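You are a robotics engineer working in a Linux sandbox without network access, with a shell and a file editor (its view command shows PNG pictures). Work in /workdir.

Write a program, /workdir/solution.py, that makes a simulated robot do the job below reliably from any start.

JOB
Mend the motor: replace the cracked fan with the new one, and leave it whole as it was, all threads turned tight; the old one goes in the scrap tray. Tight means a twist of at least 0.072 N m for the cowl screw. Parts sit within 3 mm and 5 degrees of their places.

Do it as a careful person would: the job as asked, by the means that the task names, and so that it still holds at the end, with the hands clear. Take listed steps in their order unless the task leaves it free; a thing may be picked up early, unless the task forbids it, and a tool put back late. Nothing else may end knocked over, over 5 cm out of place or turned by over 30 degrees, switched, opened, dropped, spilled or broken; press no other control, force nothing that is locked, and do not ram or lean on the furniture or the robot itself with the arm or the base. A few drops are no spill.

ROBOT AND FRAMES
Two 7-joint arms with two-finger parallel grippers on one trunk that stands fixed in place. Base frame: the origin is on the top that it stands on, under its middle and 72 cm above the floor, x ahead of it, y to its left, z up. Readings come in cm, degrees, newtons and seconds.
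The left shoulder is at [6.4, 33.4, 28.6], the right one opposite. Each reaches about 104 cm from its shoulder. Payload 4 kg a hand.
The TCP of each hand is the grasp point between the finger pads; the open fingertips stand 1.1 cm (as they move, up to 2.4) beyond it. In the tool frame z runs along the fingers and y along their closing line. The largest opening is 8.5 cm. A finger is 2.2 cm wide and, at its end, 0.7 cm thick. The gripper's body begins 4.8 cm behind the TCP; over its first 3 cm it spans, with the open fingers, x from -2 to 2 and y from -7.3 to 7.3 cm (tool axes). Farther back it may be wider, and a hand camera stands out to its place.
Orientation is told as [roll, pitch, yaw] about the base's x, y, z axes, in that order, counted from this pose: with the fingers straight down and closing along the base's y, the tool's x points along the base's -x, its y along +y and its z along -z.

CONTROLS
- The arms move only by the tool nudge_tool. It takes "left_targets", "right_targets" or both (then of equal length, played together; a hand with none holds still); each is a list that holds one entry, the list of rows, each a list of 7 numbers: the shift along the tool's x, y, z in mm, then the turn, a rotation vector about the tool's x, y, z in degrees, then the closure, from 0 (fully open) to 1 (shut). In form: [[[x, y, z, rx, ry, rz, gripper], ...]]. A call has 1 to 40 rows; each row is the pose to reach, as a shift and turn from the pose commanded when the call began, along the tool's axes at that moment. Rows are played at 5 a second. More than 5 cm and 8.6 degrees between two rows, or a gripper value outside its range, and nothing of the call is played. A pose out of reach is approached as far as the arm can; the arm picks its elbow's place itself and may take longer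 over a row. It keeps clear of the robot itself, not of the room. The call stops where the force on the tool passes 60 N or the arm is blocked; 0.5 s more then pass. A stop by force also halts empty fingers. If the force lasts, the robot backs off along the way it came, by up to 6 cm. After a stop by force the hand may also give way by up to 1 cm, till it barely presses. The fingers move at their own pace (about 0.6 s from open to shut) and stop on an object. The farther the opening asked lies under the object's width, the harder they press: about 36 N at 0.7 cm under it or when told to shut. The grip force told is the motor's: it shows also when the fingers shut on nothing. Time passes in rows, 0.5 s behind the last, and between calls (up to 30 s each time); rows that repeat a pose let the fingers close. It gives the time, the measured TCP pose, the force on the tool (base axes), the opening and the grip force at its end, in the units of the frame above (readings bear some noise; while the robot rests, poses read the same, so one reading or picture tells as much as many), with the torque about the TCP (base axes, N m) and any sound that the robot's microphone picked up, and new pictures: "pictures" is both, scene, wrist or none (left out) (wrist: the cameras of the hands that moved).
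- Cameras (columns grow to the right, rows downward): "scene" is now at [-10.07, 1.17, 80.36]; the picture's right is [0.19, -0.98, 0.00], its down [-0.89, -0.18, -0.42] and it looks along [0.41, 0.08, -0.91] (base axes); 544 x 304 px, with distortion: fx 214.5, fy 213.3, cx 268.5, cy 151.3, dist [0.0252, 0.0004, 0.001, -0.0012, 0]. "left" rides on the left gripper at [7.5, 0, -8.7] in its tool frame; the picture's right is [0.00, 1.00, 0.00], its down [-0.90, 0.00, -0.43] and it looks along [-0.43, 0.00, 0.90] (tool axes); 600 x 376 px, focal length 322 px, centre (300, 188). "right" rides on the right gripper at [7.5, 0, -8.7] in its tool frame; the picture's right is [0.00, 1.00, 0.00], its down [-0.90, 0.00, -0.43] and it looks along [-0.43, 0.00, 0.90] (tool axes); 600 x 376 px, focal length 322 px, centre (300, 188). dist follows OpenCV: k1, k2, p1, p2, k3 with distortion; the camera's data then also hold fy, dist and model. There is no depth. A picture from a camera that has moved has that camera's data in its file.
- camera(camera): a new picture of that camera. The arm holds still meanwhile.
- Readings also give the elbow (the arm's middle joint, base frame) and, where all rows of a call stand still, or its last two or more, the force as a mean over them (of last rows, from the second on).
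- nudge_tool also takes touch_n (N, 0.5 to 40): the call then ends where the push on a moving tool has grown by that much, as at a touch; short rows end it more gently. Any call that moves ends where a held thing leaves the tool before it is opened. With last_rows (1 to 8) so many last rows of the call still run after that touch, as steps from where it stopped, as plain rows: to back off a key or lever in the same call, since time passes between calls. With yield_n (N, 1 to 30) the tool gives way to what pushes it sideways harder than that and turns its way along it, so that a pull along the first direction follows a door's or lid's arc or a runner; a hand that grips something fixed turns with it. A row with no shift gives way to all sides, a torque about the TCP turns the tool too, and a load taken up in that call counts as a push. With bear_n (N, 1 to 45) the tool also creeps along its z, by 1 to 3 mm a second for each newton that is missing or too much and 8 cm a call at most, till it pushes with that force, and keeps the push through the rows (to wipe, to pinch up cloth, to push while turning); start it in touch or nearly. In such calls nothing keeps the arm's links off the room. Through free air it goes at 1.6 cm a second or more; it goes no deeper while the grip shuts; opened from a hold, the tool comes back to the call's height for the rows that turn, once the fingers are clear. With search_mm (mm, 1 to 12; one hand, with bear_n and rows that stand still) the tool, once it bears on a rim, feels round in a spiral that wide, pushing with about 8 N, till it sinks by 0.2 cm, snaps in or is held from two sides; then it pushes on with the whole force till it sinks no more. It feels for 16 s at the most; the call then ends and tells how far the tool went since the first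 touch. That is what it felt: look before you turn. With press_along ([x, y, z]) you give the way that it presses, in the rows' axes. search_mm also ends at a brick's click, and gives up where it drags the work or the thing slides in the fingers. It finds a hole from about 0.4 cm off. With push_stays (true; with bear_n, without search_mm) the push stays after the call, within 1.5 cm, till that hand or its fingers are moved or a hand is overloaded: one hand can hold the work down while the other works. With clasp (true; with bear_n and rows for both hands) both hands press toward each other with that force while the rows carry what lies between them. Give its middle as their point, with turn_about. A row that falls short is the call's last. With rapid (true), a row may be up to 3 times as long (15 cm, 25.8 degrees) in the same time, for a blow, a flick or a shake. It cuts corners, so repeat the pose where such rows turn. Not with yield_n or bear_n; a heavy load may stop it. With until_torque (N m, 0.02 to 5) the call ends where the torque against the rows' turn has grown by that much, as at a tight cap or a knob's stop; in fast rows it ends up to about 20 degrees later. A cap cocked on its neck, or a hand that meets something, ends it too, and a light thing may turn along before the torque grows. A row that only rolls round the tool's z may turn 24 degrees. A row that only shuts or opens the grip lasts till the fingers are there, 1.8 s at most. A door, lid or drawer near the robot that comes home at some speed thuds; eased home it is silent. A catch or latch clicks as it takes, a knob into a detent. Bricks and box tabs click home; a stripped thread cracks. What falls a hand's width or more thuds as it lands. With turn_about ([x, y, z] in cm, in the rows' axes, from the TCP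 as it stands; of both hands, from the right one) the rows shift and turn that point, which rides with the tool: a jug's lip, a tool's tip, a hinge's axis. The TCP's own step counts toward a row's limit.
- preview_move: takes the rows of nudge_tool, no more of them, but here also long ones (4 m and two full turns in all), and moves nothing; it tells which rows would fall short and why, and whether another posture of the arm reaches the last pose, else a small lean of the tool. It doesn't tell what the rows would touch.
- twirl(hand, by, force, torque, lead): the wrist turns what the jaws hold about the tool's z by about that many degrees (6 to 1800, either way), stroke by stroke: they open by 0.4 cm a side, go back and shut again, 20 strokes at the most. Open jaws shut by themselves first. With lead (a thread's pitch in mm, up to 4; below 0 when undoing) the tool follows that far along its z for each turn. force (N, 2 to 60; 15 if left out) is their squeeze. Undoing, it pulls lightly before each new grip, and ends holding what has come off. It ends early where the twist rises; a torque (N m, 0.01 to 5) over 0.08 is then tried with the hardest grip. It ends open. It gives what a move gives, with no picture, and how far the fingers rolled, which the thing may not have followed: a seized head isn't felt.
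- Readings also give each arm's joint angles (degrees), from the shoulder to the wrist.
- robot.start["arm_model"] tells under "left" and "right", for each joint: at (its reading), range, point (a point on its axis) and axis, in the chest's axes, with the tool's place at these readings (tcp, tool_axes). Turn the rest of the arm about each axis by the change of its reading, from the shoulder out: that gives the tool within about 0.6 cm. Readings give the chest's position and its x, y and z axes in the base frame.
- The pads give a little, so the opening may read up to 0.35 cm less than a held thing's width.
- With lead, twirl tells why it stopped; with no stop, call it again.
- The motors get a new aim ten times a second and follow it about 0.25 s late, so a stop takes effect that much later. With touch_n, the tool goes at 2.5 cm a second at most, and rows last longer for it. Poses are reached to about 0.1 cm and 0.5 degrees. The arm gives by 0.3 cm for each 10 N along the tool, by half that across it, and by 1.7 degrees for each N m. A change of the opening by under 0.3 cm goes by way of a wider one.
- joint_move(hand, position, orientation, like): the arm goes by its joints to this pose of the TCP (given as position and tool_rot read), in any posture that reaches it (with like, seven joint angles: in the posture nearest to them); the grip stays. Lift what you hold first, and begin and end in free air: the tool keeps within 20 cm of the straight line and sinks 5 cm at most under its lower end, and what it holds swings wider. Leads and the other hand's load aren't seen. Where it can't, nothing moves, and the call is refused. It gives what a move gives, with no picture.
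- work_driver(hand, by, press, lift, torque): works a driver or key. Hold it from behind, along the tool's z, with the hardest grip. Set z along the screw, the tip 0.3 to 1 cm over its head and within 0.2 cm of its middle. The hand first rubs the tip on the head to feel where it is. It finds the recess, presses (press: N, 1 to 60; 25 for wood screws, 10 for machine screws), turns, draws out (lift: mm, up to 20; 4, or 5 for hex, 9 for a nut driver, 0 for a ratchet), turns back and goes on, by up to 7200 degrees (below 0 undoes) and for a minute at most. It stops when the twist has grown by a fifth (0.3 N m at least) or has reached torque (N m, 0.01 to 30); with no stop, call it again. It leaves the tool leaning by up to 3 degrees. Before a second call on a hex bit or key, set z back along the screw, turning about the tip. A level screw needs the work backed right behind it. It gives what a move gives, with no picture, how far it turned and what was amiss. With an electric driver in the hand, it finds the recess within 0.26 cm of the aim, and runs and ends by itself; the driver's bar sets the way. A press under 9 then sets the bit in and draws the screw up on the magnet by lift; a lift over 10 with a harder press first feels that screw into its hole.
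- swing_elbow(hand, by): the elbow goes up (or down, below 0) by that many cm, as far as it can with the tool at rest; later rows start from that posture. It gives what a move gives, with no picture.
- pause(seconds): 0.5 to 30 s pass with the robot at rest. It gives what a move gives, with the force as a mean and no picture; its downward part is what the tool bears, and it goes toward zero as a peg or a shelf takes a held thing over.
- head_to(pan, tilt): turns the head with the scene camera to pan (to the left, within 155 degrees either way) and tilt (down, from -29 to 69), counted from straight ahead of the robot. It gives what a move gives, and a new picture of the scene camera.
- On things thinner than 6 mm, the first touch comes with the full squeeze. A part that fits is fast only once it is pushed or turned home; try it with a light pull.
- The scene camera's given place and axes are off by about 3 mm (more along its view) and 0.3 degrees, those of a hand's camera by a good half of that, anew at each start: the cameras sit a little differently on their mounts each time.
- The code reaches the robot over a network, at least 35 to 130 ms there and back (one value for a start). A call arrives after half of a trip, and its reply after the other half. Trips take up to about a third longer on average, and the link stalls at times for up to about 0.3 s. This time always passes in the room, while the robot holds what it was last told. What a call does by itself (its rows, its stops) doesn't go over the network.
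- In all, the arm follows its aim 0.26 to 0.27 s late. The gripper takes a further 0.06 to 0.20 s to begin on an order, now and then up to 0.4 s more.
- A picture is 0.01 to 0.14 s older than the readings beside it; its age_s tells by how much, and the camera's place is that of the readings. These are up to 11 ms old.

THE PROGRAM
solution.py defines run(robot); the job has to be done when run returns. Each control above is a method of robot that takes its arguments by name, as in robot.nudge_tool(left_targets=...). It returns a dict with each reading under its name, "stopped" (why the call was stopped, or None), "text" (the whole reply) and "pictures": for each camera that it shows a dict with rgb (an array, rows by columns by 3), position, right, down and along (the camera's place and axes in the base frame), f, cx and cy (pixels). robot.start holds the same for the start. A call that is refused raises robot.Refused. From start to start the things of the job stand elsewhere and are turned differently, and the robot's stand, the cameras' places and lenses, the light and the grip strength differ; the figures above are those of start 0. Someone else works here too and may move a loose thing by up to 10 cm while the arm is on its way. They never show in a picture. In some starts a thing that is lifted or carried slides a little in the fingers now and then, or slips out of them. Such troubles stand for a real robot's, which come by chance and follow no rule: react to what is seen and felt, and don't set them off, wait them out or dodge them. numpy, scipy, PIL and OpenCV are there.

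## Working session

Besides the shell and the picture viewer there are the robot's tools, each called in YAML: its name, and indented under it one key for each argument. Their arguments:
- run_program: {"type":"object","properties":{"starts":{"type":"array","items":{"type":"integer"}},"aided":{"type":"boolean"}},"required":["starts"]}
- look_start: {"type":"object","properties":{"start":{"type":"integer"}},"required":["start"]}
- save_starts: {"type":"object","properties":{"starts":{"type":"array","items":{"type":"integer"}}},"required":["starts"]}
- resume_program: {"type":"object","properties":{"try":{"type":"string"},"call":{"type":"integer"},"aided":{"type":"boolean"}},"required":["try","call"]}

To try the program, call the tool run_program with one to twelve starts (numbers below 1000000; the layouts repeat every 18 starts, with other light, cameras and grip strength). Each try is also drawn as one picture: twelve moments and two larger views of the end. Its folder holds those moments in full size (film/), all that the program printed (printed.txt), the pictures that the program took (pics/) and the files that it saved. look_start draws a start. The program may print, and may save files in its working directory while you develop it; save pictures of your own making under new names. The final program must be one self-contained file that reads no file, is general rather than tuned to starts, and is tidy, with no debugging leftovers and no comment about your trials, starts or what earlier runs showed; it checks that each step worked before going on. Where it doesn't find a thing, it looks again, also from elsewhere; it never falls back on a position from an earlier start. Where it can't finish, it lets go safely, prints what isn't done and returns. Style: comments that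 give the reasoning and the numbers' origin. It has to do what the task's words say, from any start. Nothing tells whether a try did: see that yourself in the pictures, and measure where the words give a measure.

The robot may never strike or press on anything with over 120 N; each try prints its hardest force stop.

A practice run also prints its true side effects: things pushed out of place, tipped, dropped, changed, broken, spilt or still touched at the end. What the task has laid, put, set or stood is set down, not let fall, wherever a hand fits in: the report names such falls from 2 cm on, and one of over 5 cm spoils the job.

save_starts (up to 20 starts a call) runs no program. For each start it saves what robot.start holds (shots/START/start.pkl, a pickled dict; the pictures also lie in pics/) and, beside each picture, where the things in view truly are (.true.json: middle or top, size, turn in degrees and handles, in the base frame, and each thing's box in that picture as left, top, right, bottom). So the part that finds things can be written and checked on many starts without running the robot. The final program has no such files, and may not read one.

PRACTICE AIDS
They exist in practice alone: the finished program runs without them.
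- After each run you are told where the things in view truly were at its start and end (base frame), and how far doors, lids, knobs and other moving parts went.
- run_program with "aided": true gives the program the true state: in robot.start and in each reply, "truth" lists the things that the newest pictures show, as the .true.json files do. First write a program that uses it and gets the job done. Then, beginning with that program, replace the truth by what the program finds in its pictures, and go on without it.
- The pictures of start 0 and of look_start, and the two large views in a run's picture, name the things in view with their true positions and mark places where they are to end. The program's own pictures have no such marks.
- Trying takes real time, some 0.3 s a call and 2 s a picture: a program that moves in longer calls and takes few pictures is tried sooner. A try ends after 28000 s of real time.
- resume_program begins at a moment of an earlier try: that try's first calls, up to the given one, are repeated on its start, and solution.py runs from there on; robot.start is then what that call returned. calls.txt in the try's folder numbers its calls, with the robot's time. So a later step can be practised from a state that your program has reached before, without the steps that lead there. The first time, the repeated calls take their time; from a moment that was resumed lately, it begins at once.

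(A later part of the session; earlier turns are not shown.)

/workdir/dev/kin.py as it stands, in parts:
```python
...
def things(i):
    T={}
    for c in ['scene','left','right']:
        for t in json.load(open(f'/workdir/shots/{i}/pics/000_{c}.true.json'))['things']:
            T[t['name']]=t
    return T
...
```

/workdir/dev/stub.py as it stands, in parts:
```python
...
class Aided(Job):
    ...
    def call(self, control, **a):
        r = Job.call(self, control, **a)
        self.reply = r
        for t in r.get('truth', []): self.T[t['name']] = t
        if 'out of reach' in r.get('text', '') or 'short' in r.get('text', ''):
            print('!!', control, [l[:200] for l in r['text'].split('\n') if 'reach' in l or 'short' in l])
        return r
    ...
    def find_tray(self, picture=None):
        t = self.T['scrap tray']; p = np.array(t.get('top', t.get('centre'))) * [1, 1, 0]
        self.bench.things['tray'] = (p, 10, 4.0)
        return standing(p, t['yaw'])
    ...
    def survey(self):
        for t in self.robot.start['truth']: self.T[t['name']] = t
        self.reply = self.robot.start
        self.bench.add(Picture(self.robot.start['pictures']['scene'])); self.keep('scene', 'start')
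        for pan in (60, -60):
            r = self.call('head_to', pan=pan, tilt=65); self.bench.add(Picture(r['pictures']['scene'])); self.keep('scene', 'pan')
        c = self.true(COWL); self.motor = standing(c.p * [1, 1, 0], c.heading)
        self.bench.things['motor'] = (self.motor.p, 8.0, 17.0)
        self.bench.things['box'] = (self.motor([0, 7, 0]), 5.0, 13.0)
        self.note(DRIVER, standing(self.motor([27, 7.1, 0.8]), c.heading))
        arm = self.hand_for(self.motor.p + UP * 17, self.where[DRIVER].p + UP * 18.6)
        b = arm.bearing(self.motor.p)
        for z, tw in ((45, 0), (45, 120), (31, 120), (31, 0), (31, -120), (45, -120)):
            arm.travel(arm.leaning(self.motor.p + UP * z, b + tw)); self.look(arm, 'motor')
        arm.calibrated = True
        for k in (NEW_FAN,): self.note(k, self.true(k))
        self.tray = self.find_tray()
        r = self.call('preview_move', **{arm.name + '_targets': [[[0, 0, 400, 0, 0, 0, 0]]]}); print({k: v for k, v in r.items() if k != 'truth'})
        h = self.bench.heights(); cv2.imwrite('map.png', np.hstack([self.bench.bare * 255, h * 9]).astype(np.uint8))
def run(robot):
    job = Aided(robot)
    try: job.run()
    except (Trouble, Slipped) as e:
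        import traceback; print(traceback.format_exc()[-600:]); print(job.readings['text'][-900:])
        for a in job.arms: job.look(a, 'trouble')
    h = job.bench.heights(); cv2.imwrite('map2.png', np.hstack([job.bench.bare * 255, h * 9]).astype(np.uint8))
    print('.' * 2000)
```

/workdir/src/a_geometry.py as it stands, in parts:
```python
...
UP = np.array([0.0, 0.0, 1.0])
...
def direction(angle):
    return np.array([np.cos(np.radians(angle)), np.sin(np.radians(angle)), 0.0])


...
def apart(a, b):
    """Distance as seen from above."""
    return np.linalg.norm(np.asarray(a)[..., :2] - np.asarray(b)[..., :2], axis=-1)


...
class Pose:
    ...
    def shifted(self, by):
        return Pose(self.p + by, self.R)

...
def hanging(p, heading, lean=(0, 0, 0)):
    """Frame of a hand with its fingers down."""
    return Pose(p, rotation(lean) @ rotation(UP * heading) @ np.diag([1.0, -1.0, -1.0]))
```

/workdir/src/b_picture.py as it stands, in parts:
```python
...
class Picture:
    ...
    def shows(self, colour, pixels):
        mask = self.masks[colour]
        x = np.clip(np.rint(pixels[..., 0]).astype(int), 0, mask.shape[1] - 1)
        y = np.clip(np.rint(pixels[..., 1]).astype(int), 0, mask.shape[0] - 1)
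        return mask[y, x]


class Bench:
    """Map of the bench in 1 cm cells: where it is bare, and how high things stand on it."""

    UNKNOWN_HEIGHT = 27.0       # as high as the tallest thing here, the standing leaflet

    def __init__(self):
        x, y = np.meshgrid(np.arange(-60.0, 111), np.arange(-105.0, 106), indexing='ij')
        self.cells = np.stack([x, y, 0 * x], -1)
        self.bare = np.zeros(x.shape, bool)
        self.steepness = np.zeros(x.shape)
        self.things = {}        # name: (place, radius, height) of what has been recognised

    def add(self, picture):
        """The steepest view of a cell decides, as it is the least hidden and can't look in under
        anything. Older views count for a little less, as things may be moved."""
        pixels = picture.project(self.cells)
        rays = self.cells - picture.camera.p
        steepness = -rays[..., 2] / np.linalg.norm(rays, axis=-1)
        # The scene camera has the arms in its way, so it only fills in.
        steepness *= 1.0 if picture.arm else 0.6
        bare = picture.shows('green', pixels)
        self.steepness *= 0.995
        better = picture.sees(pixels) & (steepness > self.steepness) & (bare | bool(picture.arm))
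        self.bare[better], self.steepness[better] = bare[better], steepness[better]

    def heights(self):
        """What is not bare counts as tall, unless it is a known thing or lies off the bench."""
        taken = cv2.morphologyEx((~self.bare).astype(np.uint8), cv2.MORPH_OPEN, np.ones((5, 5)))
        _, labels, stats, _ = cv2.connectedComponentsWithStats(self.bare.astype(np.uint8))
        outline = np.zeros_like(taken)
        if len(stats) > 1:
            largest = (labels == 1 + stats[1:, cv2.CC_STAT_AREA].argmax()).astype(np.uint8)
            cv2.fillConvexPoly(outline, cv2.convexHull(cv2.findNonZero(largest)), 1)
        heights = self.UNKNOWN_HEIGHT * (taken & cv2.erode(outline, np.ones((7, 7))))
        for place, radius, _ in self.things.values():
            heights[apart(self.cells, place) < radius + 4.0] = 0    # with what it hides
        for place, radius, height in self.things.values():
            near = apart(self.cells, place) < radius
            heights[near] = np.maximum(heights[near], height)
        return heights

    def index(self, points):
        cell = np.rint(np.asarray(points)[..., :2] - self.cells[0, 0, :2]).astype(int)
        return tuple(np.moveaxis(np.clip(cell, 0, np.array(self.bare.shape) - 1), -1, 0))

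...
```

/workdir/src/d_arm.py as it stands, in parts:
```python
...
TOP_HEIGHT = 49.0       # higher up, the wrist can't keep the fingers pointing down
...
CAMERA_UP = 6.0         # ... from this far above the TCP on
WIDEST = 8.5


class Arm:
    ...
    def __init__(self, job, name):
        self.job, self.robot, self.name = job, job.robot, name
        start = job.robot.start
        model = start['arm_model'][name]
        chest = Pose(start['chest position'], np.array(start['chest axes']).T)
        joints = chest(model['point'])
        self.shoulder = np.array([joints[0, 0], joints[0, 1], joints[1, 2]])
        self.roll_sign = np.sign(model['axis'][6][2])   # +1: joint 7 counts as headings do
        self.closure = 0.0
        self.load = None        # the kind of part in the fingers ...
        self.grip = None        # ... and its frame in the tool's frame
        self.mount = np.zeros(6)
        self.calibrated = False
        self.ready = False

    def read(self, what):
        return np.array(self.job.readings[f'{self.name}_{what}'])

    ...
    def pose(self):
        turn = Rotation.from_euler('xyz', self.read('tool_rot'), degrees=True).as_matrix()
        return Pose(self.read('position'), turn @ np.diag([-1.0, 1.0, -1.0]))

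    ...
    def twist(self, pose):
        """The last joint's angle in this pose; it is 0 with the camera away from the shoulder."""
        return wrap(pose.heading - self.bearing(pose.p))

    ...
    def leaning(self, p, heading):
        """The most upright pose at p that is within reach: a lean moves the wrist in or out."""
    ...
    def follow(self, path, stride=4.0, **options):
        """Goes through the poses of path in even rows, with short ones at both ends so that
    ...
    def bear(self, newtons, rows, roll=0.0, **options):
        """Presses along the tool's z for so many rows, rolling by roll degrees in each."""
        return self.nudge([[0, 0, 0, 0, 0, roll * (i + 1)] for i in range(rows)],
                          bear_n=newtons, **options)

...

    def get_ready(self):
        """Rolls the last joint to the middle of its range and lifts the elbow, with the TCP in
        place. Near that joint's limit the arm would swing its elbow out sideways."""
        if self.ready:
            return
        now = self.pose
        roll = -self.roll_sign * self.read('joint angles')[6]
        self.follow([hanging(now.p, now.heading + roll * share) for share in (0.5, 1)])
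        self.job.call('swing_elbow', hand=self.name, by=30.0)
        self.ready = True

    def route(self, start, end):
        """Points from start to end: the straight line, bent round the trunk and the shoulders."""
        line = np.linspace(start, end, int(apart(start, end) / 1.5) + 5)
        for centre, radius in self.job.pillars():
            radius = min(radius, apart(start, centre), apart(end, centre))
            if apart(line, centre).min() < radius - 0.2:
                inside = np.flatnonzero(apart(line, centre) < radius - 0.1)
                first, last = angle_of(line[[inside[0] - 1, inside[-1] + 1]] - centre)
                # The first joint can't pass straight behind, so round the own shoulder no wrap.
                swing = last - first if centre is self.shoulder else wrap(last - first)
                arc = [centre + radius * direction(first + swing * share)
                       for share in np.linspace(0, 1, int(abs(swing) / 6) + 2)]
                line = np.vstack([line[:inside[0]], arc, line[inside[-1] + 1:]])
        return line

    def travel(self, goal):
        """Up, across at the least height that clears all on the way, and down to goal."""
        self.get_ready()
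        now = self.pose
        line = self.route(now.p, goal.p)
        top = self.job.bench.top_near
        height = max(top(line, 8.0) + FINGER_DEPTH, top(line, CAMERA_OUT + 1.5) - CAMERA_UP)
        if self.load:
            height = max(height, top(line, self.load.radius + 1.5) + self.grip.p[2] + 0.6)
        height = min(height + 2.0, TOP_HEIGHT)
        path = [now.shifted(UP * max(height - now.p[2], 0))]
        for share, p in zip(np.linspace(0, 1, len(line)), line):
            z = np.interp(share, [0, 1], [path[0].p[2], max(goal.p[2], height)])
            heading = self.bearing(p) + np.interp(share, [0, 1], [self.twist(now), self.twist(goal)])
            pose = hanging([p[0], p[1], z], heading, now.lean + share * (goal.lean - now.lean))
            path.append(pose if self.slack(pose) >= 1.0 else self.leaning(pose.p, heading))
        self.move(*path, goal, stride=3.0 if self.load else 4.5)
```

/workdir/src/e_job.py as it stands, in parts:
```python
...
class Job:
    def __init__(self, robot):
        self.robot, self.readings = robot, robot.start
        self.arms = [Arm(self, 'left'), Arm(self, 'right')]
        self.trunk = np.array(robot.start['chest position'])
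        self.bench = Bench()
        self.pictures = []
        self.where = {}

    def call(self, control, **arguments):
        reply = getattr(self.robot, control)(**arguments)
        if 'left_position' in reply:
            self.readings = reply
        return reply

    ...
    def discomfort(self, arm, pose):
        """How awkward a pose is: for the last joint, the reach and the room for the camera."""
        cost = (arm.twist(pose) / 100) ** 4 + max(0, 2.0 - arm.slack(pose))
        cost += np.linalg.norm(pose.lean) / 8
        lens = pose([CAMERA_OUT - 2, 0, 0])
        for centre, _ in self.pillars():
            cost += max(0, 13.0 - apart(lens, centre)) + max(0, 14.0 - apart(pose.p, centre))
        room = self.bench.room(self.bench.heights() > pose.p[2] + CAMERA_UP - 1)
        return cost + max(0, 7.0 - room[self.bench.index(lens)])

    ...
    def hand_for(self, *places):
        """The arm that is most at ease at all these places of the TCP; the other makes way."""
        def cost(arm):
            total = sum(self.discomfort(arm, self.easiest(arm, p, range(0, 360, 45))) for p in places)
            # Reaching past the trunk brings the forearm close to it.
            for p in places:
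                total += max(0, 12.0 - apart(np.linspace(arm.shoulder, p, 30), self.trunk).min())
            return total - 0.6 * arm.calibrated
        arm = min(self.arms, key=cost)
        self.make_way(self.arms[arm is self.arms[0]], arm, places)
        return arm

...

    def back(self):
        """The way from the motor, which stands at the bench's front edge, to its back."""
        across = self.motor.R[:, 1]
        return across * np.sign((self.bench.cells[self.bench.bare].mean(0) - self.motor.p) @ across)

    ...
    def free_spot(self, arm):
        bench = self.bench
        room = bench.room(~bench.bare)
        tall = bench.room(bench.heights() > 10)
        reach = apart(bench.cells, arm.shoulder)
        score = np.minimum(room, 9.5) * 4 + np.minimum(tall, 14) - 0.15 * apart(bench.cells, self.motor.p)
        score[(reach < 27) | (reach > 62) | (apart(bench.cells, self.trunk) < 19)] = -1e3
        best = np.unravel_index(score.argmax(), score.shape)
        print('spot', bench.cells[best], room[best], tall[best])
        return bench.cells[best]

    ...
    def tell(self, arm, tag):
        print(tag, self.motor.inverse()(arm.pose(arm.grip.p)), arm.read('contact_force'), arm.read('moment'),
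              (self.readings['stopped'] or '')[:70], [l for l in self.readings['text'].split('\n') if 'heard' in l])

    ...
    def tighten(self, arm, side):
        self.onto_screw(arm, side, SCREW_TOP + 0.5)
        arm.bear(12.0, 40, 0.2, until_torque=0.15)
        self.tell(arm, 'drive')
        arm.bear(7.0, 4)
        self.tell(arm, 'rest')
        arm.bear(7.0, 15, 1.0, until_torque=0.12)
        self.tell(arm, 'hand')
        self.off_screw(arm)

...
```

run_program:
  starts: [7,14,11]
  aided: true

```text
start 7: the program ran to its end; ended at 128 s after 74 calls; force stops 0; side effects: none; picture: runs/019_start7/film.png
truly, at the start (base frame, cm): new fan middle [25.0, -5.3, 1.1], turned 29.0 degrees; fan cowl middle [37.5, 12.0, 14.7], turned 45.0 degrees; cowl screw middle [33.4, 7.9, 12.5], turned 45.0 degrees; cowl screw middle [41.6, 16.1, 12.5], turned 45.0 degrees; cracked fan middle [37.5, 12.0, 14.0], turned 45.0 degrees; scrap tray top [17.9, 21.3, 0.4], turned -71.0 degrees; electric cross screwdriver middle [51.5, 36.1, 15.9], turned 45.0 degrees; way bar (green end pushed in: it drives in; red: o middle [51.2, 36.5, 10.8], slid to -0.5 (shut -0.5, open 0.5); leaflet middle [36.1, 53.7, 13.3], turned 49.0 degrees
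truly, at the end (base frame, cm): new fan middle [25.0, -5.3, 1.1], turned 29.0 degrees; fan cowl middle [37.5, 12.0, 14.7], turned 45.0 degrees; cowl screw middle [33.4, 7.9, 13.0], turned 147.0 degrees; cracked fan middle [37.5, 12.0, 14.0], turned 45.0 degrees; scrap tray top [17.9, 21.3, 0.4], turned -71.0 degrees; scrap tray middle [17.9, 21.3, 2.0], turned 19.0 degrees
truly, parts that move: way bar (green end pushed in: it drives in; red: o slides from -5 (shut) to 5 (open) mm: -5 at the start, -5 to -5 on the way, -5 at the end; electric cross screwdriver shaft turns from 0 (shut) to 360 (open) degrees: -0 at the start, -0 to 9098.5 on the way, 9098.5 at the end
right_contact_force: [0.6, 0.3, 0.1]
right_moment: [0.01, -0.02, 0.02]
right_width: 8.52
right_grasp_force: 0.1
right_joint angles: [46.5, -5.6, 23.3, 90.7, 2.4, 94.5, -3.2]
right_elbow: [3.73, -36.08, 70.43]
left joints allow a turn about the tool's z of: [230.0, -130.0]
chest position: [-0.02, -0.0, 28.58]
chest axes: [[1.0, 0.0, 0.0], [0.0, 1.0, 0.0], [0.0, 0.0, 1.0]]
head pan, tilt: [-60.0, 65.0]
 21 128s l trouble q [175 -29  94 103  30  76 -49]
 22 128s r trouble q [46 -6 23 91  2 94 -3]
...................................................................................................................................................................................................................................................................................................................................................................................................................................................................................................................................................................................................................................................................................................................................................................................................................................................................................................................................................................................................................................................................................................................................................................................................................................................................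.............................................................................................................................................................................................................................................................................................................................................................................................................................................................................................................................................................................................................................................................................................................................................................................................................

start 14: the program ran to its end; ended at 381 s after 226 calls; force stops 0; side effects: none; picture: runs/019_start14/film.png
truly, at the start (base frame, cm): new fan middle [45.3, 63.2, 1.1], turned 22.0 degrees; fan cowl middle [26.2, 44.5, 14.7], turned -135.0 degrees; cowl screw middle [30.3, 48.6, 12.5], turned -135.0 degrees; cracked fan middle [26.2, 44.5, 14.0], turned -135.0 degrees; scrap tray top [59.8, 38.1, 0.4], turned 130.0 degrees; leaflet middle [36.2, 15.2, 13.3], turned -127.0 degrees; electric cross screwdriver middle [12.1, 20.4, 15.9], turned -135.0 degrees; scrap tray middle [59.8, 38.1, 2.0], turned -140.0 degrees
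truly, at the end (base frame, cm): new fan middle [26.2, 44.6, 14.0], turned 45.0 degrees; fan cowl middle [26.2, 44.6, 14.7], turned -135.0 degrees; cowl screw middle [30.3, 48.6, 12.5], turned -172.0 degrees; cowl screw middle [22.1, 40.4, 12.5], turned 132.0 degrees; cracked fan middle [60.0, 38.3, 1.5], turned -132.0 degrees; leaflet middle [36.2, 15.2, 13.3], turned -127.0 degrees; electric cross screwdriver middle [12.0, 20.3, 15.9], turned -135.0 degrees
truly, parts that move: way bar (green end pushed in: it drives in; red: o slides from -5 (shut) to 5 (open) mm: -5 at the start, -5 to 5 on the way, -5 at the end; electric cross screwdriver shaft turns from 0 (shut) to 360 (open) degrees: -0 at the start, -0 to 9223 on the way, 4477.3 at the end
que grew by the amount asked; the []
 54 342s l bar q [-48  13 -17 114   5  54  74]
switch [-9.02 -0.23  1.76] [-0.3 -0.2 -2.9] [-0.01  0.04  0.03]  ['heard: click']
 55 347s l held driver q [-49  13 -17 114   4  54  75]
 56 354s l held driver q [-16 -36 -35 130 -20  82 125]
seat driver [-0.01 -0.04  0.03]
bear driver [-0.02 -0.04  0.02]
 57 370s l seated driver q [-20 -33 -46 141 -25  65 125]
 58 373s l left driver q [-14 -36 -34 127 -19  84 123]
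 59 380s l end q [-97 -16 -50 113 -12  78  21]
................................................................................................................................................................................................................................................................................................................................................................................................................................................................................................................................................................................................................................................................................................................................................................................................................................................................................................................................................................................................................................................................................................................................................................................................................................................................................................................................................................................................................................................................................................................................................................................................................................................................................................................................................................................................................................................................................................................................................................................................................................................................................

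start 11: the program ran to its end; ended at 131 s after 80 calls; force stops 0; side effects: none; picture: runs/019_start11/film.png
truly, at the start (base frame, cm): new fan middle [28.8, -1.8, 1.1], turned -170.0 degrees; fan cowl middle [16.3, 9.2, 14.7], turned 135.0 degrees; cracked fan middle [16.3, 9.2, 14.0], turned 135.0 degrees; scrap tray top [18.8, -20.3, 0.4], turned 64.0 degrees; scrap tray middle [18.8, -20.3, 2.0], turned 154.0 degrees
truly, at the end (base frame, cm): new fan middle [28.8, -1.8, 1.1], turned -170.0 degrees; fan cowl middle [16.3, 9.2, 14.7], turned 135.0 degrees; cowl screw middle [20.4, 5.1, 13.0], turned 105.0 degrees; cracked fan middle [16.3, 9.2, 14.0], turned 135.0 degrees; scrap tray top [18.8, -20.3, 0.4], turned 64.0 degrees; scrap tray middle [18.8, -20.3, 2.0], turned 154.0 degrees
truly, parts that move: way bar (green end pushed in: it drives in; red: o slides from -5 (shut) to 5 (open) mm: -5 at the start, -5 to -5 on the way, -5 at the end; electric cross screwdriver shaft turns from 0 (shut) to 360 (open) degrees: -0 at the start, -0 to 9266 on the way, 9266 at the end
act_force: [0.7, -0.4, -0.8]
right_moment: [0.0, 0.02, 0.0]
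right_width: 8.52
right_grasp_force: 0.1
right_joint angles: [-4.8, 18.6, -42.9, 80.2, 12.6, 86.0, 142.5]
right_elbow: [18.75, -34.57, 68.57]
left joints allow a turn about the tool's z of: [200.0, -190.0]
chest position: [-0.01, 0.01, 28.56]
chest axes: [[1.0, 0.0, 0.0], [0.0, 1.0, 0.0], [0.0, 0.0, 1.0]]
head pan, tilt: [-60.1, 65.0]
 21 131s l trouble q [ 32  34 -44  76  23  79  -6]
 22 131s r trouble q [ -5  19 -43  80  13  86 142]
.........................................................................................................................................................................................................................................................................................................................................................................................................................................................................................................................................................................................................................................................................................................................................................................................................................................................................................................................................................................................................................................................................................................................................................................................................................................................................................................................................................................................................................................................................................................................................................................................................................................................................................................................................................................................................................................................................................................................................................................................................................................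.......................................
```

```bash
cd /workdir; head -c 7000 runs/019_start14/printed.txt | cut -c1-420 | grep -v '^\.\.\.'; for s in 7 11; do echo == $s; grep -v '^\.\.\.' runs/019_start$s/printed.txt | grep -v '^{' | cut -c1-200 | grep -v '^right_\|^chest\|^left_' | head -44; done
```

```text
!! swing_elbow ['left hand out of reach, approached as far as the arm can: row 1']
  4  13s l motor q [ -3 -12  19  90   4 101  -7]
  5  18s l motor q [ -23  -10    5   89    1  101 -121]
  6  20s l motor q [ -24  -10    5  115    1   75 -121]
  7  24s l motor q [ -4 -11  21 115   4  76  -6]
  8  29s l motor q [ 19 -14  38 116   9  76 106]
  9  31s l motor q [ 20 -15  34  90   9 102 105]
{'stopped': None, 'text': 'every row is in reach', 'every row is in reach': '', 'pictures': {}}
 10  36s l find driver q [ 11 -29 -23 114 -11  92  28]
 11  40s l near driver q [ 39 -23 -13 129  -5  74  85]
 12  49s l gripped driver q [ 39 -16 -18 142  -6  54  82]
 13  53s l held driver q [ 40 -24 -13 126  -5  78  84]
 14  60s l held driver q [-14 -19   7 113   2  86   5]
set [ 5.7  -0.22 13.17] [-0.2  0.4 -3.7] [0.27 0.14 0.  ]  []
undo [ 5.68 -0.21 13.18] [-2.3  0.4 11.6] [ 0.13  0.45 -0.04]  []
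undo [ 5.68 -0.18 13.6 ] [-0.8  1.   9.8] [0.18 0.27 0.01]  []
undo [ 5.68 -0.17 13.6 ] [-2.1  0.6 10.1] [ 0.13  0.29 -0.01]  []
 15  72s l tip in q [-14 -18   8 118   2  80   6]
 16  79s l held driver q [-20  -3  12 102   1  81 -13]
set [-5.84 -0.24 13.23] [-1.4  1.1  3. ] [0.17 0.21 0.01]  []
undo [-5.83 -0.24 13.17] [-2.4  1.2  9.6] [0.23 0.42 0.  ]  []
undo [-5.88 -0.17 13.62] [-3.   0.6  6.6] [ 0.2   0.34 -0.01]  []
undo [-5.86 -0.16 13.62] [-2.   1.3  8.6] [ 0.16  0.37 -0.01]  []
 17  93s l tip in q [-20  -2  12 106   1  76 -13]
 18 105s l held driver q [ 39 -22 -14 130  -6  72  84]
seat driver [-0.04  0.07  0.06]
bear driver [-0.08  0.06  0.07]
 19 116s l seated driver q [ 39 -15 -17 141  -6  54  83]
 20 120s l left driver q [ 40 -23 -14 127  -6  76  84]
spot [48. 50.  0.] 9.899495 14.3178215
 21 128s l spot q [-9 22 19 89 -7 70 14]
spot [48. 50.  0.] 10.049875 14.3178215
 22 131s l near cowl q [-15  -6  14 126   2  59  73]
 23 139s l gripped cowl q [-15   0  14 133   0  47  75]
 24 142s l held cowl q [-15  -6  14 126   1  59  73]
set cowl [47.91 49.76 -0.03]
 25 153s l left cowl q [-12  33  14 102 -11  46  17]
 26 157s l tray q [ 0 33 11 65 -6 82  9]
 27 161s l near cracked fan q [ -9  -4  20 130   2  54   1]
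 28 169s l gripped cracked fan q [-10   2  21 135  -1  43   5]
 29 172s l held cracked fan q [ -9  -5  20 129   2  55   1]
 30 178s l tray held q [  2  36  13  76  -8  69 -19]
set cracked fan [60.03 38.26  0.42]
 31 186s l left cracked fan q [  1  44  11  84 -10  53 -16]
 32 191s l find new fan q [-27  32  17  86 -10  65   1]
 33 193s l near new fan q [-29  39  14  95 -12  47   8]
 34 200s l gripped new fan q [-30  44  12  96 -14  40   9]
 35 204s l held new fan q [-29  39  14  95 -12  47   7]
 36 210s l held new fan q [-17  -1  14 132   1  50 -33]
seat new fan [ 0.02  0.01 -0.02]
bear new fan [ 0.02  0.01 -0.02]
 37 216s l seated new fan q [-17   2  14 135   0  42 -32]
 38 220s l left new fan q [-16  -7  12 124   2  63 -36]
 39 225s l find cowl q [-16  24   7  92  -3  64  10]
 40 227s l near cowl q [-18  33   6 102  -5  45  13]
 41 234s l gripped cowl q [-19  38   5 104  -6  38  14]
 42 237s l held cowl q [-18  32   6 102  -5  46  13]
 43 241s l held cowl q [-26  -4   4 127   0  57  74]
seat cowl [-0.01  0.07  0.05]
bear cowl [-0.    0.11  0.02]
 44 248s l seated cowl q [-26   0   5 132   0  48  76]
 45 252s l left cowl q [-25  -8   4 120   0  68  74]
 46 257s l find driver q [-12 -35 -29 115 -16  96  45]
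 47 261s l near driver q [ 19 -26 -24 128 -10  76  97]
 48 269s l gripped driver q [ 19 -18 -31 141 -11  55  93]
 49 273s l held driver q [ 19 -27 -23 125 -10  80  97]
 50 285s l bar q [ -58   14  -28  114    7   54 -108]
switch [-8.95  0.06  1.72] [-0.2  0.5 -3.5] [0.04 0.01 0.  ]  ['heard: click']
 51 290s l held driver q [ -58   14  -27  114    8   54 -108]
 52 297s l held driver q [-49 -20 -14 112  -5  88  21]
set [ 5.87 -0.3  13.86] [-2.   1.4  1.7] [ 0.03 -0.15 -0.01]  []
drive [ 5.66 -0.18 13.11] [ 0.   0.4 -2.5] [0.03 0.01 0.06] stopped in row 30 (left hand): the torque grew by the amount asked; th []
rest [ 5.65 -0.18 13.11] [-1.1  0.4  4.9] [0.   0.08 0.28]  []
hand [ 5.67 -0.18 13.1 ] [ 0.1 -0.3 -1.3] [ 0.03 -0.03  0.02] stopped in row 2 (left hand): the torque grew by the amount asked; the []
 53 318s l held driver q [-51  -3 -17 100  -1  83 -11]
set [-5.87 -0.17 13.67] [-1.4  1.2  3.8] [ 0.13  0.23 -0.01]  []
drive [-5.88 -0.22 13.1 ] [-0.2 -0.3 -2.8] [0.06 0.02 0.05] stopped in row 28 (left hand): the torque grew by the amount asked; th []
rest [-5.9  -0.21 13.1 ] [-0.3 -0.5  4.2] [-0.06  0.12  0.48]  []
hand [-5.88 -0.21 13.1 ] [ 0.3  0.  -3. ] [-0.01  0.    0.01] stopped in row 3 (left hand): the torque grew by the amount asked; the []
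 54 342s l bar q [-48  13 -17 114   5  54  74]
switch [-9.02 -0.23  1.76] [-0.3 -0.2 -2.9] [-0.01  0.04  0.03]  ['heard: click']
 55 347s l held driver q [-49  13 -17 114   4  54  75]
 56 354s l held driver q [-16 -36 -35 130 -20  82 125]
seat driver [-0.01 -0.04  0.03]
bear driver [-0.02 -0.04  0.02]
 57 370s l seated driver q [-20 -33 -46 141 -25  65 125]
 58 373s l left driver q [-14 -36 -34 127 -19  84 123]
 59 380s l end q [-97 -16 -50 113 -12  78  21]
== 7
!! swing_elbow ['right hand out of reach, approached as far as the arm can: row 1']
!! swing_elbow ['left hand out of reach, approached as far as the arm can: row 1']
  4  22s l motor q [163 -17 110  71  16 102 -15]
  5  26s l motor q [ 166  -14  118   71   13  102 -131]
  6  28s l motor q [ 162  -17  117   96   15   77 -134]
  7  33s l motor q [155 -37  85  97  37  88 -40]
  8  38s l motor q [159 -47  74  96  46  98  69]
  9  40s l motor q [159 -29  85  72  31 108  89]
 10  47s l find driver q [142 -26 129  74  20  90 -11]
 11  50s l near driver q [147 -25 141  86  16  74 -53]
 12  58s l gripped driver q [148 -30 142  96  20  61 -57]
 13  63s l held driver q [147 -24 140  84  16  77 -52]
 14  67s l held driver q [158 -16 120  87  14  85 -22]
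set [ 5.83  0.09 13.18] [-0.4 -0.3  4.8] [ 0.15  0.27 -0.02]  []
undo [ 5.82  0.09 13.25] [-0.8  0.9 10.9] [ 0.23  0.27 -0.03]  []
undo [ 5.8   0.05 13.55] [-0.7  1.   7.3] [ 0.16  0.13 -0.03]  []
undo [ 5.82  0.07 13.55] [-1.4  0.4  8.8] [ 0.21  0.19 -0.03]  []
 15  79s l tip in q [159 -18 121  92  16  80 -24]
 16  86s l held driver q [165 -16 110  91  14  84 -11]
set [-5.76  0.1  13.22] [0.  0.5 2.6] [ 0.07  0.02 -0.03]  []
undo [-5.73  0.07 13.29] [ 0.1  1.5 11.3] [ 0.21  0.14 -0.02]  []
undo [-5.74  0.05 13.64] [ 0.3  1.6 10.4] [ 0.29  0.05 -0.01]  []
undo [-5.77  0.06 13.65] [0.3 0.7 9. ] [ 0.22  0.03 -0.04]  []
 17  99s l tip in q [166 -17 110  96  16  79 -13]
 18 108s l held driver q [145 -26 138  88  18  72 -55]
seat driver [-0.02 -0.03  0.01]
bear driver [-0.01 -0.03  0.01]
 19 120s l seated driver q [147 -30 140  96  22  61 -59]
 20 123s l left driver q [144 -25 136  87  18  75 -55]
spot [ 14. -13.   0.] 10.0 15.652476
!! nudge_tool ['left hand out of reach, approached as far as the arm can: row 14 (row 14: joint 1 at its end (1 is at the shoulder); short by 0.9 cm and 2.0 degrees)']
back (most recent call last):
  File "solution.py", line 734, in run
    try: job.run()
         ~~~~~~~^^
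  File "solution.py", line 644, in run
    arm.travel(self.easiest(arm, spot + UP * 26))
    ~~~~~~~~~~^^^^^^^^^^^^^^^^^^^^^^^^^^^^^^^^^^^
  File "solution.py", line 384, in travel
    self.move(*path, goal, stride=3.0 if self.load else 4.5)
    ~~~~~~~~~^^^^^^^^^^^^^^^^^^^^^^^^^^^^^^^^^^^^^^^^^^^^^^^
  File "solution.py", line 303, in move
    raise Trouble(f'the {self.name} arm did not arrive ({stopped or "out of reach"})')
<run_path>.Trouble: the left arm did not arrive (out of reach)
== 11
!! swing_elbow ['left hand out of reach, approached as far as the arm can: row 1']
  4  15s l motor q [ 16  -8 -40  85  -5 101   9]
  5  20s l motor q [-16 -15 -57  85 -13 103 -97]
  6  21s l motor q [-17 -16 -63 110 -15  78 -95]
  7  26s l motor q [ 14  -7 -45 111  -5  74   9]
  8  31s l motor q [ 30  -6 -32 111  -4  74 126]
  9  33s l motor q [ 30  -7 -30  86  -4 100 127]
 10  37s l find driver q [ 34 -47 -34 112 -25 108  83]
 11  41s l near driver q [ 63 -33 -41 125 -21  82 129]
 12  52s l gripped driver q [ 57 -29 -55 138 -26  62 129]
 13  56s l held driver q [ 64 -34 -39 123 -21  84 129]
 14  63s l held driver q [ -7 -27 -44 109 -18  91  40]
set [ 5.82  0.03 13.13] [0.4 0.8 3.6] [ 0.17  0.1  -0.03]  []
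undo [ 5.85  0.01 13.2 ] [-1.3  1.7 11.1] [ 0.17  0.15 -0.01]  []
undo [ 5.79  0.02 13.61] [-0.8  0.3  7.8] [0.06 0.06 0.02]  []
undo [ 5.78  0.03 13.61] [-1.4  1.5 10.7] [ 0.17  0.18 -0.02]  []
 15  74s l tip in q [ -7 -26 -46 114 -19  86  40]
 16  81s l held driver q [ -7   8 -78  96   8  82   3]
set [-5.73  0.04 13.13] [0.1 1.  2.2] [ 0.05  0.12 -0.03]  []
undo [-5.76  0.03 13.19] [-1.9  2.1 12.2] [ 0.16  0.22 -0.02]  []
undo [-5.81  0.01 13.61] [-1.9  0.9  8.4] [0.1 0.2 0. ]  []
undo [-5.81  0.01 13.61] [-0.7  1.   8.6] [ 0.11  0.21 -0.05]  []
 17  95s l tip in q [ -4  10 -76 101  10  78   0]
 18 106s l held driver q [ 59 -34 -42 127 -23  80 132]
seat driver [ 0.07 -0.    0.05]
bear driver [ 0.09 -0.02  0.05]
 19 120s l seated driver q [ 54 -32 -54 138 -28  65 134]
 20 123s l left driver q [ 61 -35 -40 124 -22  84 132]
spot [ 37. -12.   0.] 9.899495 21.931713
!! nudge_tool ['left hand out of reach, approached as far as the arm can: row 11 (row 11: the arm would meet the other arm; short by 0.7 cm and 1.0 degrees)']
back (most recent call last):
  File "solution.py", line 734, in run
    try: job.run()
         ~~~~~~~^^
  File "solution.py", line 644, in run
    arm.travel(self.easiest(arm, spot + UP * 26))
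    ~~~~~~~~~~^^^^^^^^^^^^^^^^^^^^^^^^^^^^^^^^^^^
  File "solution.py", line 384, in travel
    self.move(*path, goal, stride=3.0 if self.load else 4.5)
    ~~~~~~~~~^^^^^^^^^^^^^^^^^^^^^^^^^^^^^^^^^^^^^^^^^^^^^^^
  File "solution.py", line 303, in move
    raise Trouble(f'the {self.name} arm did not arrive ({stopped or "out of reach"})')
<run_path>.Trouble: the left arm did not arrive (out of reach)
```

```bash
cd /workdir; cat > dev/pk.py <<'E'
import pickle,glob,sys,cv2,numpy as np
def load(run,tag=None):
    out=[]
    for f in sorted(glob.glob(f'/workdir/runs/{run}/p[0-9]*.pkl')):
        d=pickle.load(open(f,'rb')); d['file']=f.split('/')[-2].replace('_start','s')+'/'+f[-7:-4]
        if tag is None or d['tag'].startswith(tag): out.append(d)
    return out
def sheet(ims,cols,out='/workdir/v/a.png'):
    ims=list(ims)
    while len(ims)%cols: ims.append(ims[0]*0)
    cv2.imwrite(out,np.vstack([np.hstack(ims[i:i+cols]) for i in range(0,len(ims),cols)]))
def bgr(d,g=0.75): return np.ascontiguousarray((255*(d['data']['rgb'][:,:,::-1]/255.)**g).astype(np.uint8))
def label(im,t): cv2.putText(im,t,(3,12),0,0.42,(0,255,255),1); return im
if __name__=='__main__':
    ds=load(sys.argv[1]); sc=float(sys.argv[2]); cols=int(sys.argv[3])
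    if len(sys.argv)>4:
        ids=[int(x) for x in sys.argv[4].split(',')]; ds=[d for d in ds if int(d['file'][-3:]) in ids]
    sheet([label(cv2.resize(bgr(d),(int(600*sc),int(376*sc)),interpolation=cv2.INTER_AREA),d['file'][-3:]+' '+d['tag']) for d in ds],cols)
E
python3 dev/pk.py 019_start14 0.55 5 4,5,7,10,11,12,13,14,18,20,21,22,24,25,26,27,29,30,31,32,33,35,36,38,39,40,42,43,45,50; python3 -c "
import cv2,numpy as np
cv2.imwrite('v/b.png',cv2.resize(np.vstack([np.hstack([cv2.imread(f'runs/019_start{s}/map.png'),cv2.imread(f'runs/019_start{s}/map2.png')]) for s in (7,14,11)]),None,fx=1.5,fy=1.5,interpolation=0))"
```

```text
(no output)
```

View /workdir/v/a.png

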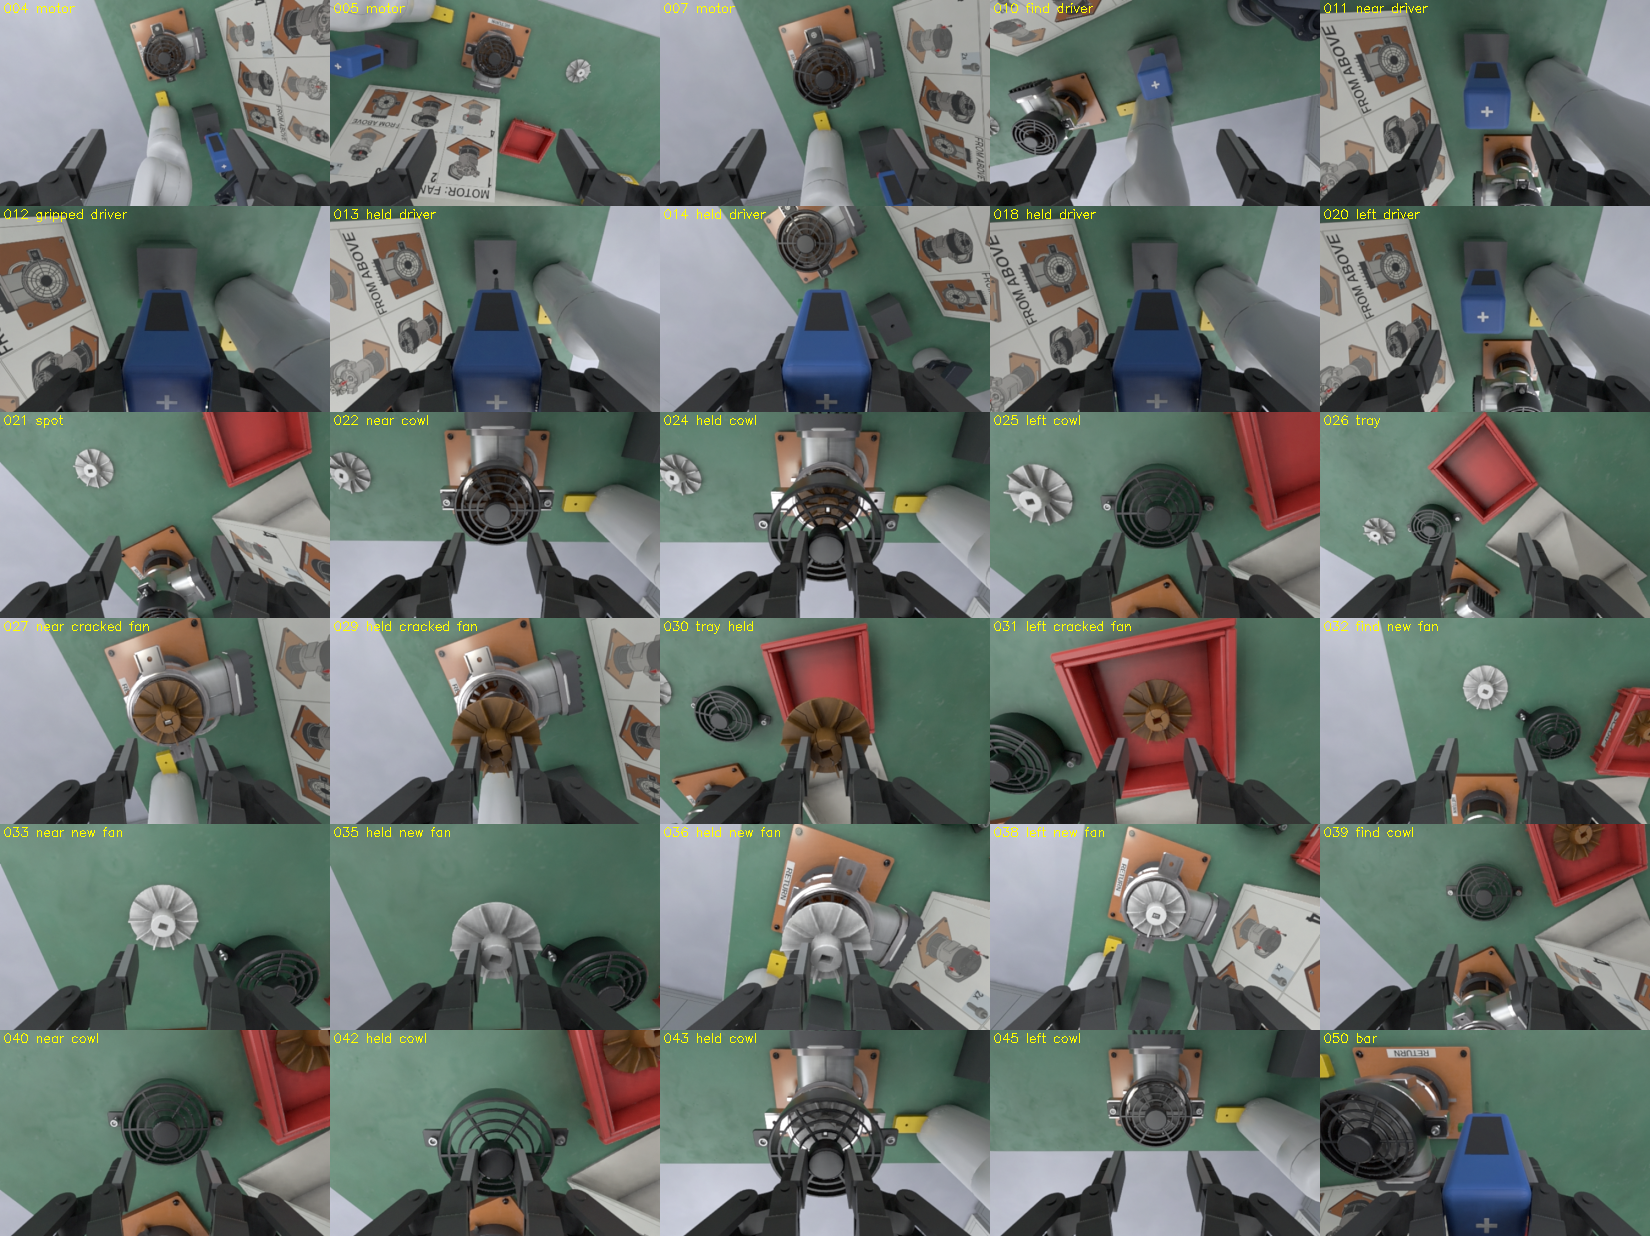

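View /workdir/v/b.png

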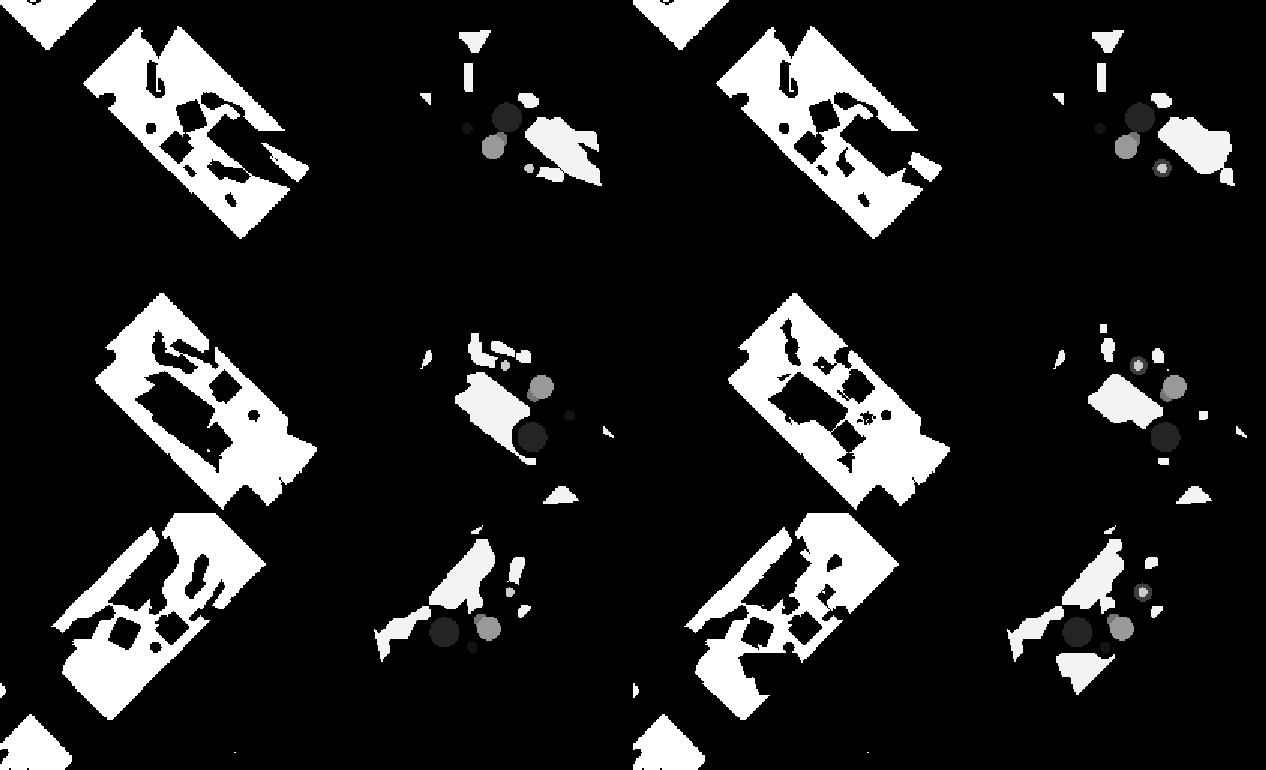

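```bash
cd /workdir && python3 - <<'E'
import re
s=open('src/d_arm.py').read()
a=s.index("    def get_ready(self):"); b=s.index("    def route(self")
s=s[:a]+'''    def straighten(self):
        """Brings the arm into the plane through its shoulder and hand, with the last joint in the
        middle of its range. Left to itself the arm twists its upper arm and may end at a joint's
        limit. This is done high up, as a move by the joints may sag by 5 cm."""
        now = self.pose
        depth = self.grip.p[2] if self.load else 0
        height = min(max(now.p[2], 40.0 + depth), TOP_HEIGHT)
        bearing = self.bearing(now.p)
        goal = self.leaning(np.r_[now.p[:2], height], bearing)
        self.follow([now.shifted(UP * (height - now.p[2]))])
        turn = Rotation.from_matrix(goal.R @ LEVEL_TOOL).as_euler('xyz', degrees=True)
        self.job.call('joint_move', hand=self.name, position=goal.p.tolist(), orientation=turn.tolist(),
                      like=[float(self.swing_sign * bearing), 5, 0, 85, 0, 90, 0])

'''+s[b:]
s=s.replace("turn @ np.diag([-1.0, 1.0, -1.0]))","turn @ LEVEL_TOOL)")
s=s.replace("WIDEST = 8.5\n","WIDEST = 8.5\nLEVEL_TOOL = np.diag([-1.0, 1.0, -1.0])     # the tool's axes at roll, pitch and yaw 0\n")
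s=s.replace("        self.roll_sign = np.sign(model['axis'][6][2])   # +1: joint 7 counts as headings do\n","        self.swing_sign = np.sign(model['axis'][0][2])  # +1: joint 1 counts as bearings do\n")
s=s.replace("        self.ready = False\n","")
s=s.replace("""        self.get_ready()
        now = self.pose
        line = self.route(now.p, goal.p)
""","""        line = self.route(self.pose.p, goal.p)
        self.job.make_way(self, line)
        joints = self.read('joint angles')
        if abs(joints[2]) > 70 or abs(joints[6]) > 140 or abs(self.twist(self.pose)) > 150:
            self.straighten()
        now = self.pose
""")
open('src/d_arm.py','w').write(s)

s=open('src/e_job.py').read()
a=s.index("        arm = min(self.arms, key=cost)"); b=s.index("    def back(self)")
s=s[:a]+'''        return min(self.arms, key=cost)

    def make_way(self, worker, line):
        """Moves the other arm aside if it is near the worker's way; best to where it is out of
        the way of all the work. It stays clear of the wall behind the bench."""
        idle = self.arms[worker is self.arms[0]]
        if self.making_way:
            return

        def distance(p, places):
            lanes = np.linspace(worker.shoulder, places, 10).reshape(-1, 3)
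            return apart(np.linspace(idle.shoulder, p, 7)[3:, None], lanes).min()
        now = idle.pose.p
        if distance(now, line) > 26:
            return
        work = np.vstack([line] + [place for place, _, _ in self.bench.things.values()])
        back = self.back()
        spots = [idle.shoulder + 27 * direction(a) for a in range(-150, 151, 10)]
        spots = [np.r_[p[:2], 42.0] for p in spots
                 if (p - idle.shoulder) @ back < 3 and apart(p, self.trunk) > 22]
        spot = max(spots, key=lambda p: min(distance(p, line), 30) + 0.5 * min(distance(p, work), 34)
                   - 0.03 * apart(p, now))
        if distance(spot, line) > distance(now, line) + 2:
            self.making_way = True
            try:
                idle.travel(hanging(spot, idle.bearing(spot)))
            finally:
                self.making_way = False

'''+s[b:]
s=s.replace("        self.where = {}\n","        self.where = {}\n        self.making_way = False\n")
s=s.replace("(apart(bench.cells, self.trunk) < 19)] = -1e3","(apart(bench.cells, self.trunk) < 19)] = -1e3\n        score[apart(bench.cells, self.arms[arm is self.arms[0]].shoulder) < 24] = -1e3")
s=s.replace("""        arm.bear(7.0, 4)
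        self.tell(arm, 'rest')
        arm.bear(7.0, 15, 1.0, until_torque=0.12)
        self.tell(arm, 'hand')
""","""        arm.bear(12.0, 20, 0.2, until_torque=0.15)
        self.tell(arm, 'again')
""")
s=s.replace("        cost += np.linalg.norm(pose.lean) / 8\n","        cost += np.linalg.norm(pose.lean) / 8\n")
open('src/e_job.py','w').write(s)

s=open('src/b_picture.py').read()
s=s.replace("        self.steepness = np.zeros(x.shape)\n","        self.red = np.zeros(x.shape, bool)      # only the tray is red\n        self.steepness = np.zeros(x.shape)\n")
s=s.replace("        self.bare[better], self.steepness[better] = bare[better], steepness[better]\n","        self.bare[better], self.steepness[better] = bare[better], steepness[better]\n        self.red[better] = picture.shows('red', pixels)[better]\n")
s=s.replace("taken = cv2.morphologyEx((~self.bare).astype(np.uint8), cv2.MORPH_OPEN, np.ones((5, 5)))","taken = (~self.bare & ~self.red).astype(np.uint8)")
s=s.replace("""        heights = self.UNKNOWN_HEIGHT * (taken & cv2.erode(outline, np.ones((7, 7))))
        for place, radius, _ in self.things.values():
            heights[apart(self.cells, place) < radius + 4.0] = 0    # with what it hides
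""","""        taken &= cv2.erode(outline, np.ones((7, 7)))
        for place, radius, height in self.things.values():
            taken[apart(self.cells, place) < radius + 0.3 * height] = 0     # with what it hides
        heights = self.UNKNOWN_HEIGHT * cv2.morphologyEx(taken, cv2.MORPH_OPEN, np.ones((5, 5)))
        heights[self.red] = np.maximum(heights[self.red], TRAY_HEIGHT)
""")
s=s.replace("class Bench:","TRAY_HEIGHT = 4.0\n\n\nclass Bench:")
open('src/b_picture.py','w').write(s)

s=open('dev/stub.py').read()
s=s.replace("self.bench.things['tray'] = (p, 10, 4.0)","self.bench.things['tray'] = (p, 6, 4.0)")
s=re.sub(r"        r = self.call\('preview_move'.*\n","",s)
s=s.replace("        b = arm.bearing(self.motor.p)\n","        b = arm.bearing(self.motor.p)\n")
s=s.replace("        self.reply = r\n","        self.reply = r\n        if control == 'joint_move': print('   straightened', a['hand'], r[a['hand'] + '_joint angles'])\n")
s=s.replace("print('.' * 2000)","print(' ' * 2000)")
open('dev/stub.py','w').write(s)
E
cat src/a_geometry.py src/b_picture.py src/d_arm.py src/e_job.py dev/stub.py > solution.py; python3 -c "import solution"
```

```text
(no output)
```

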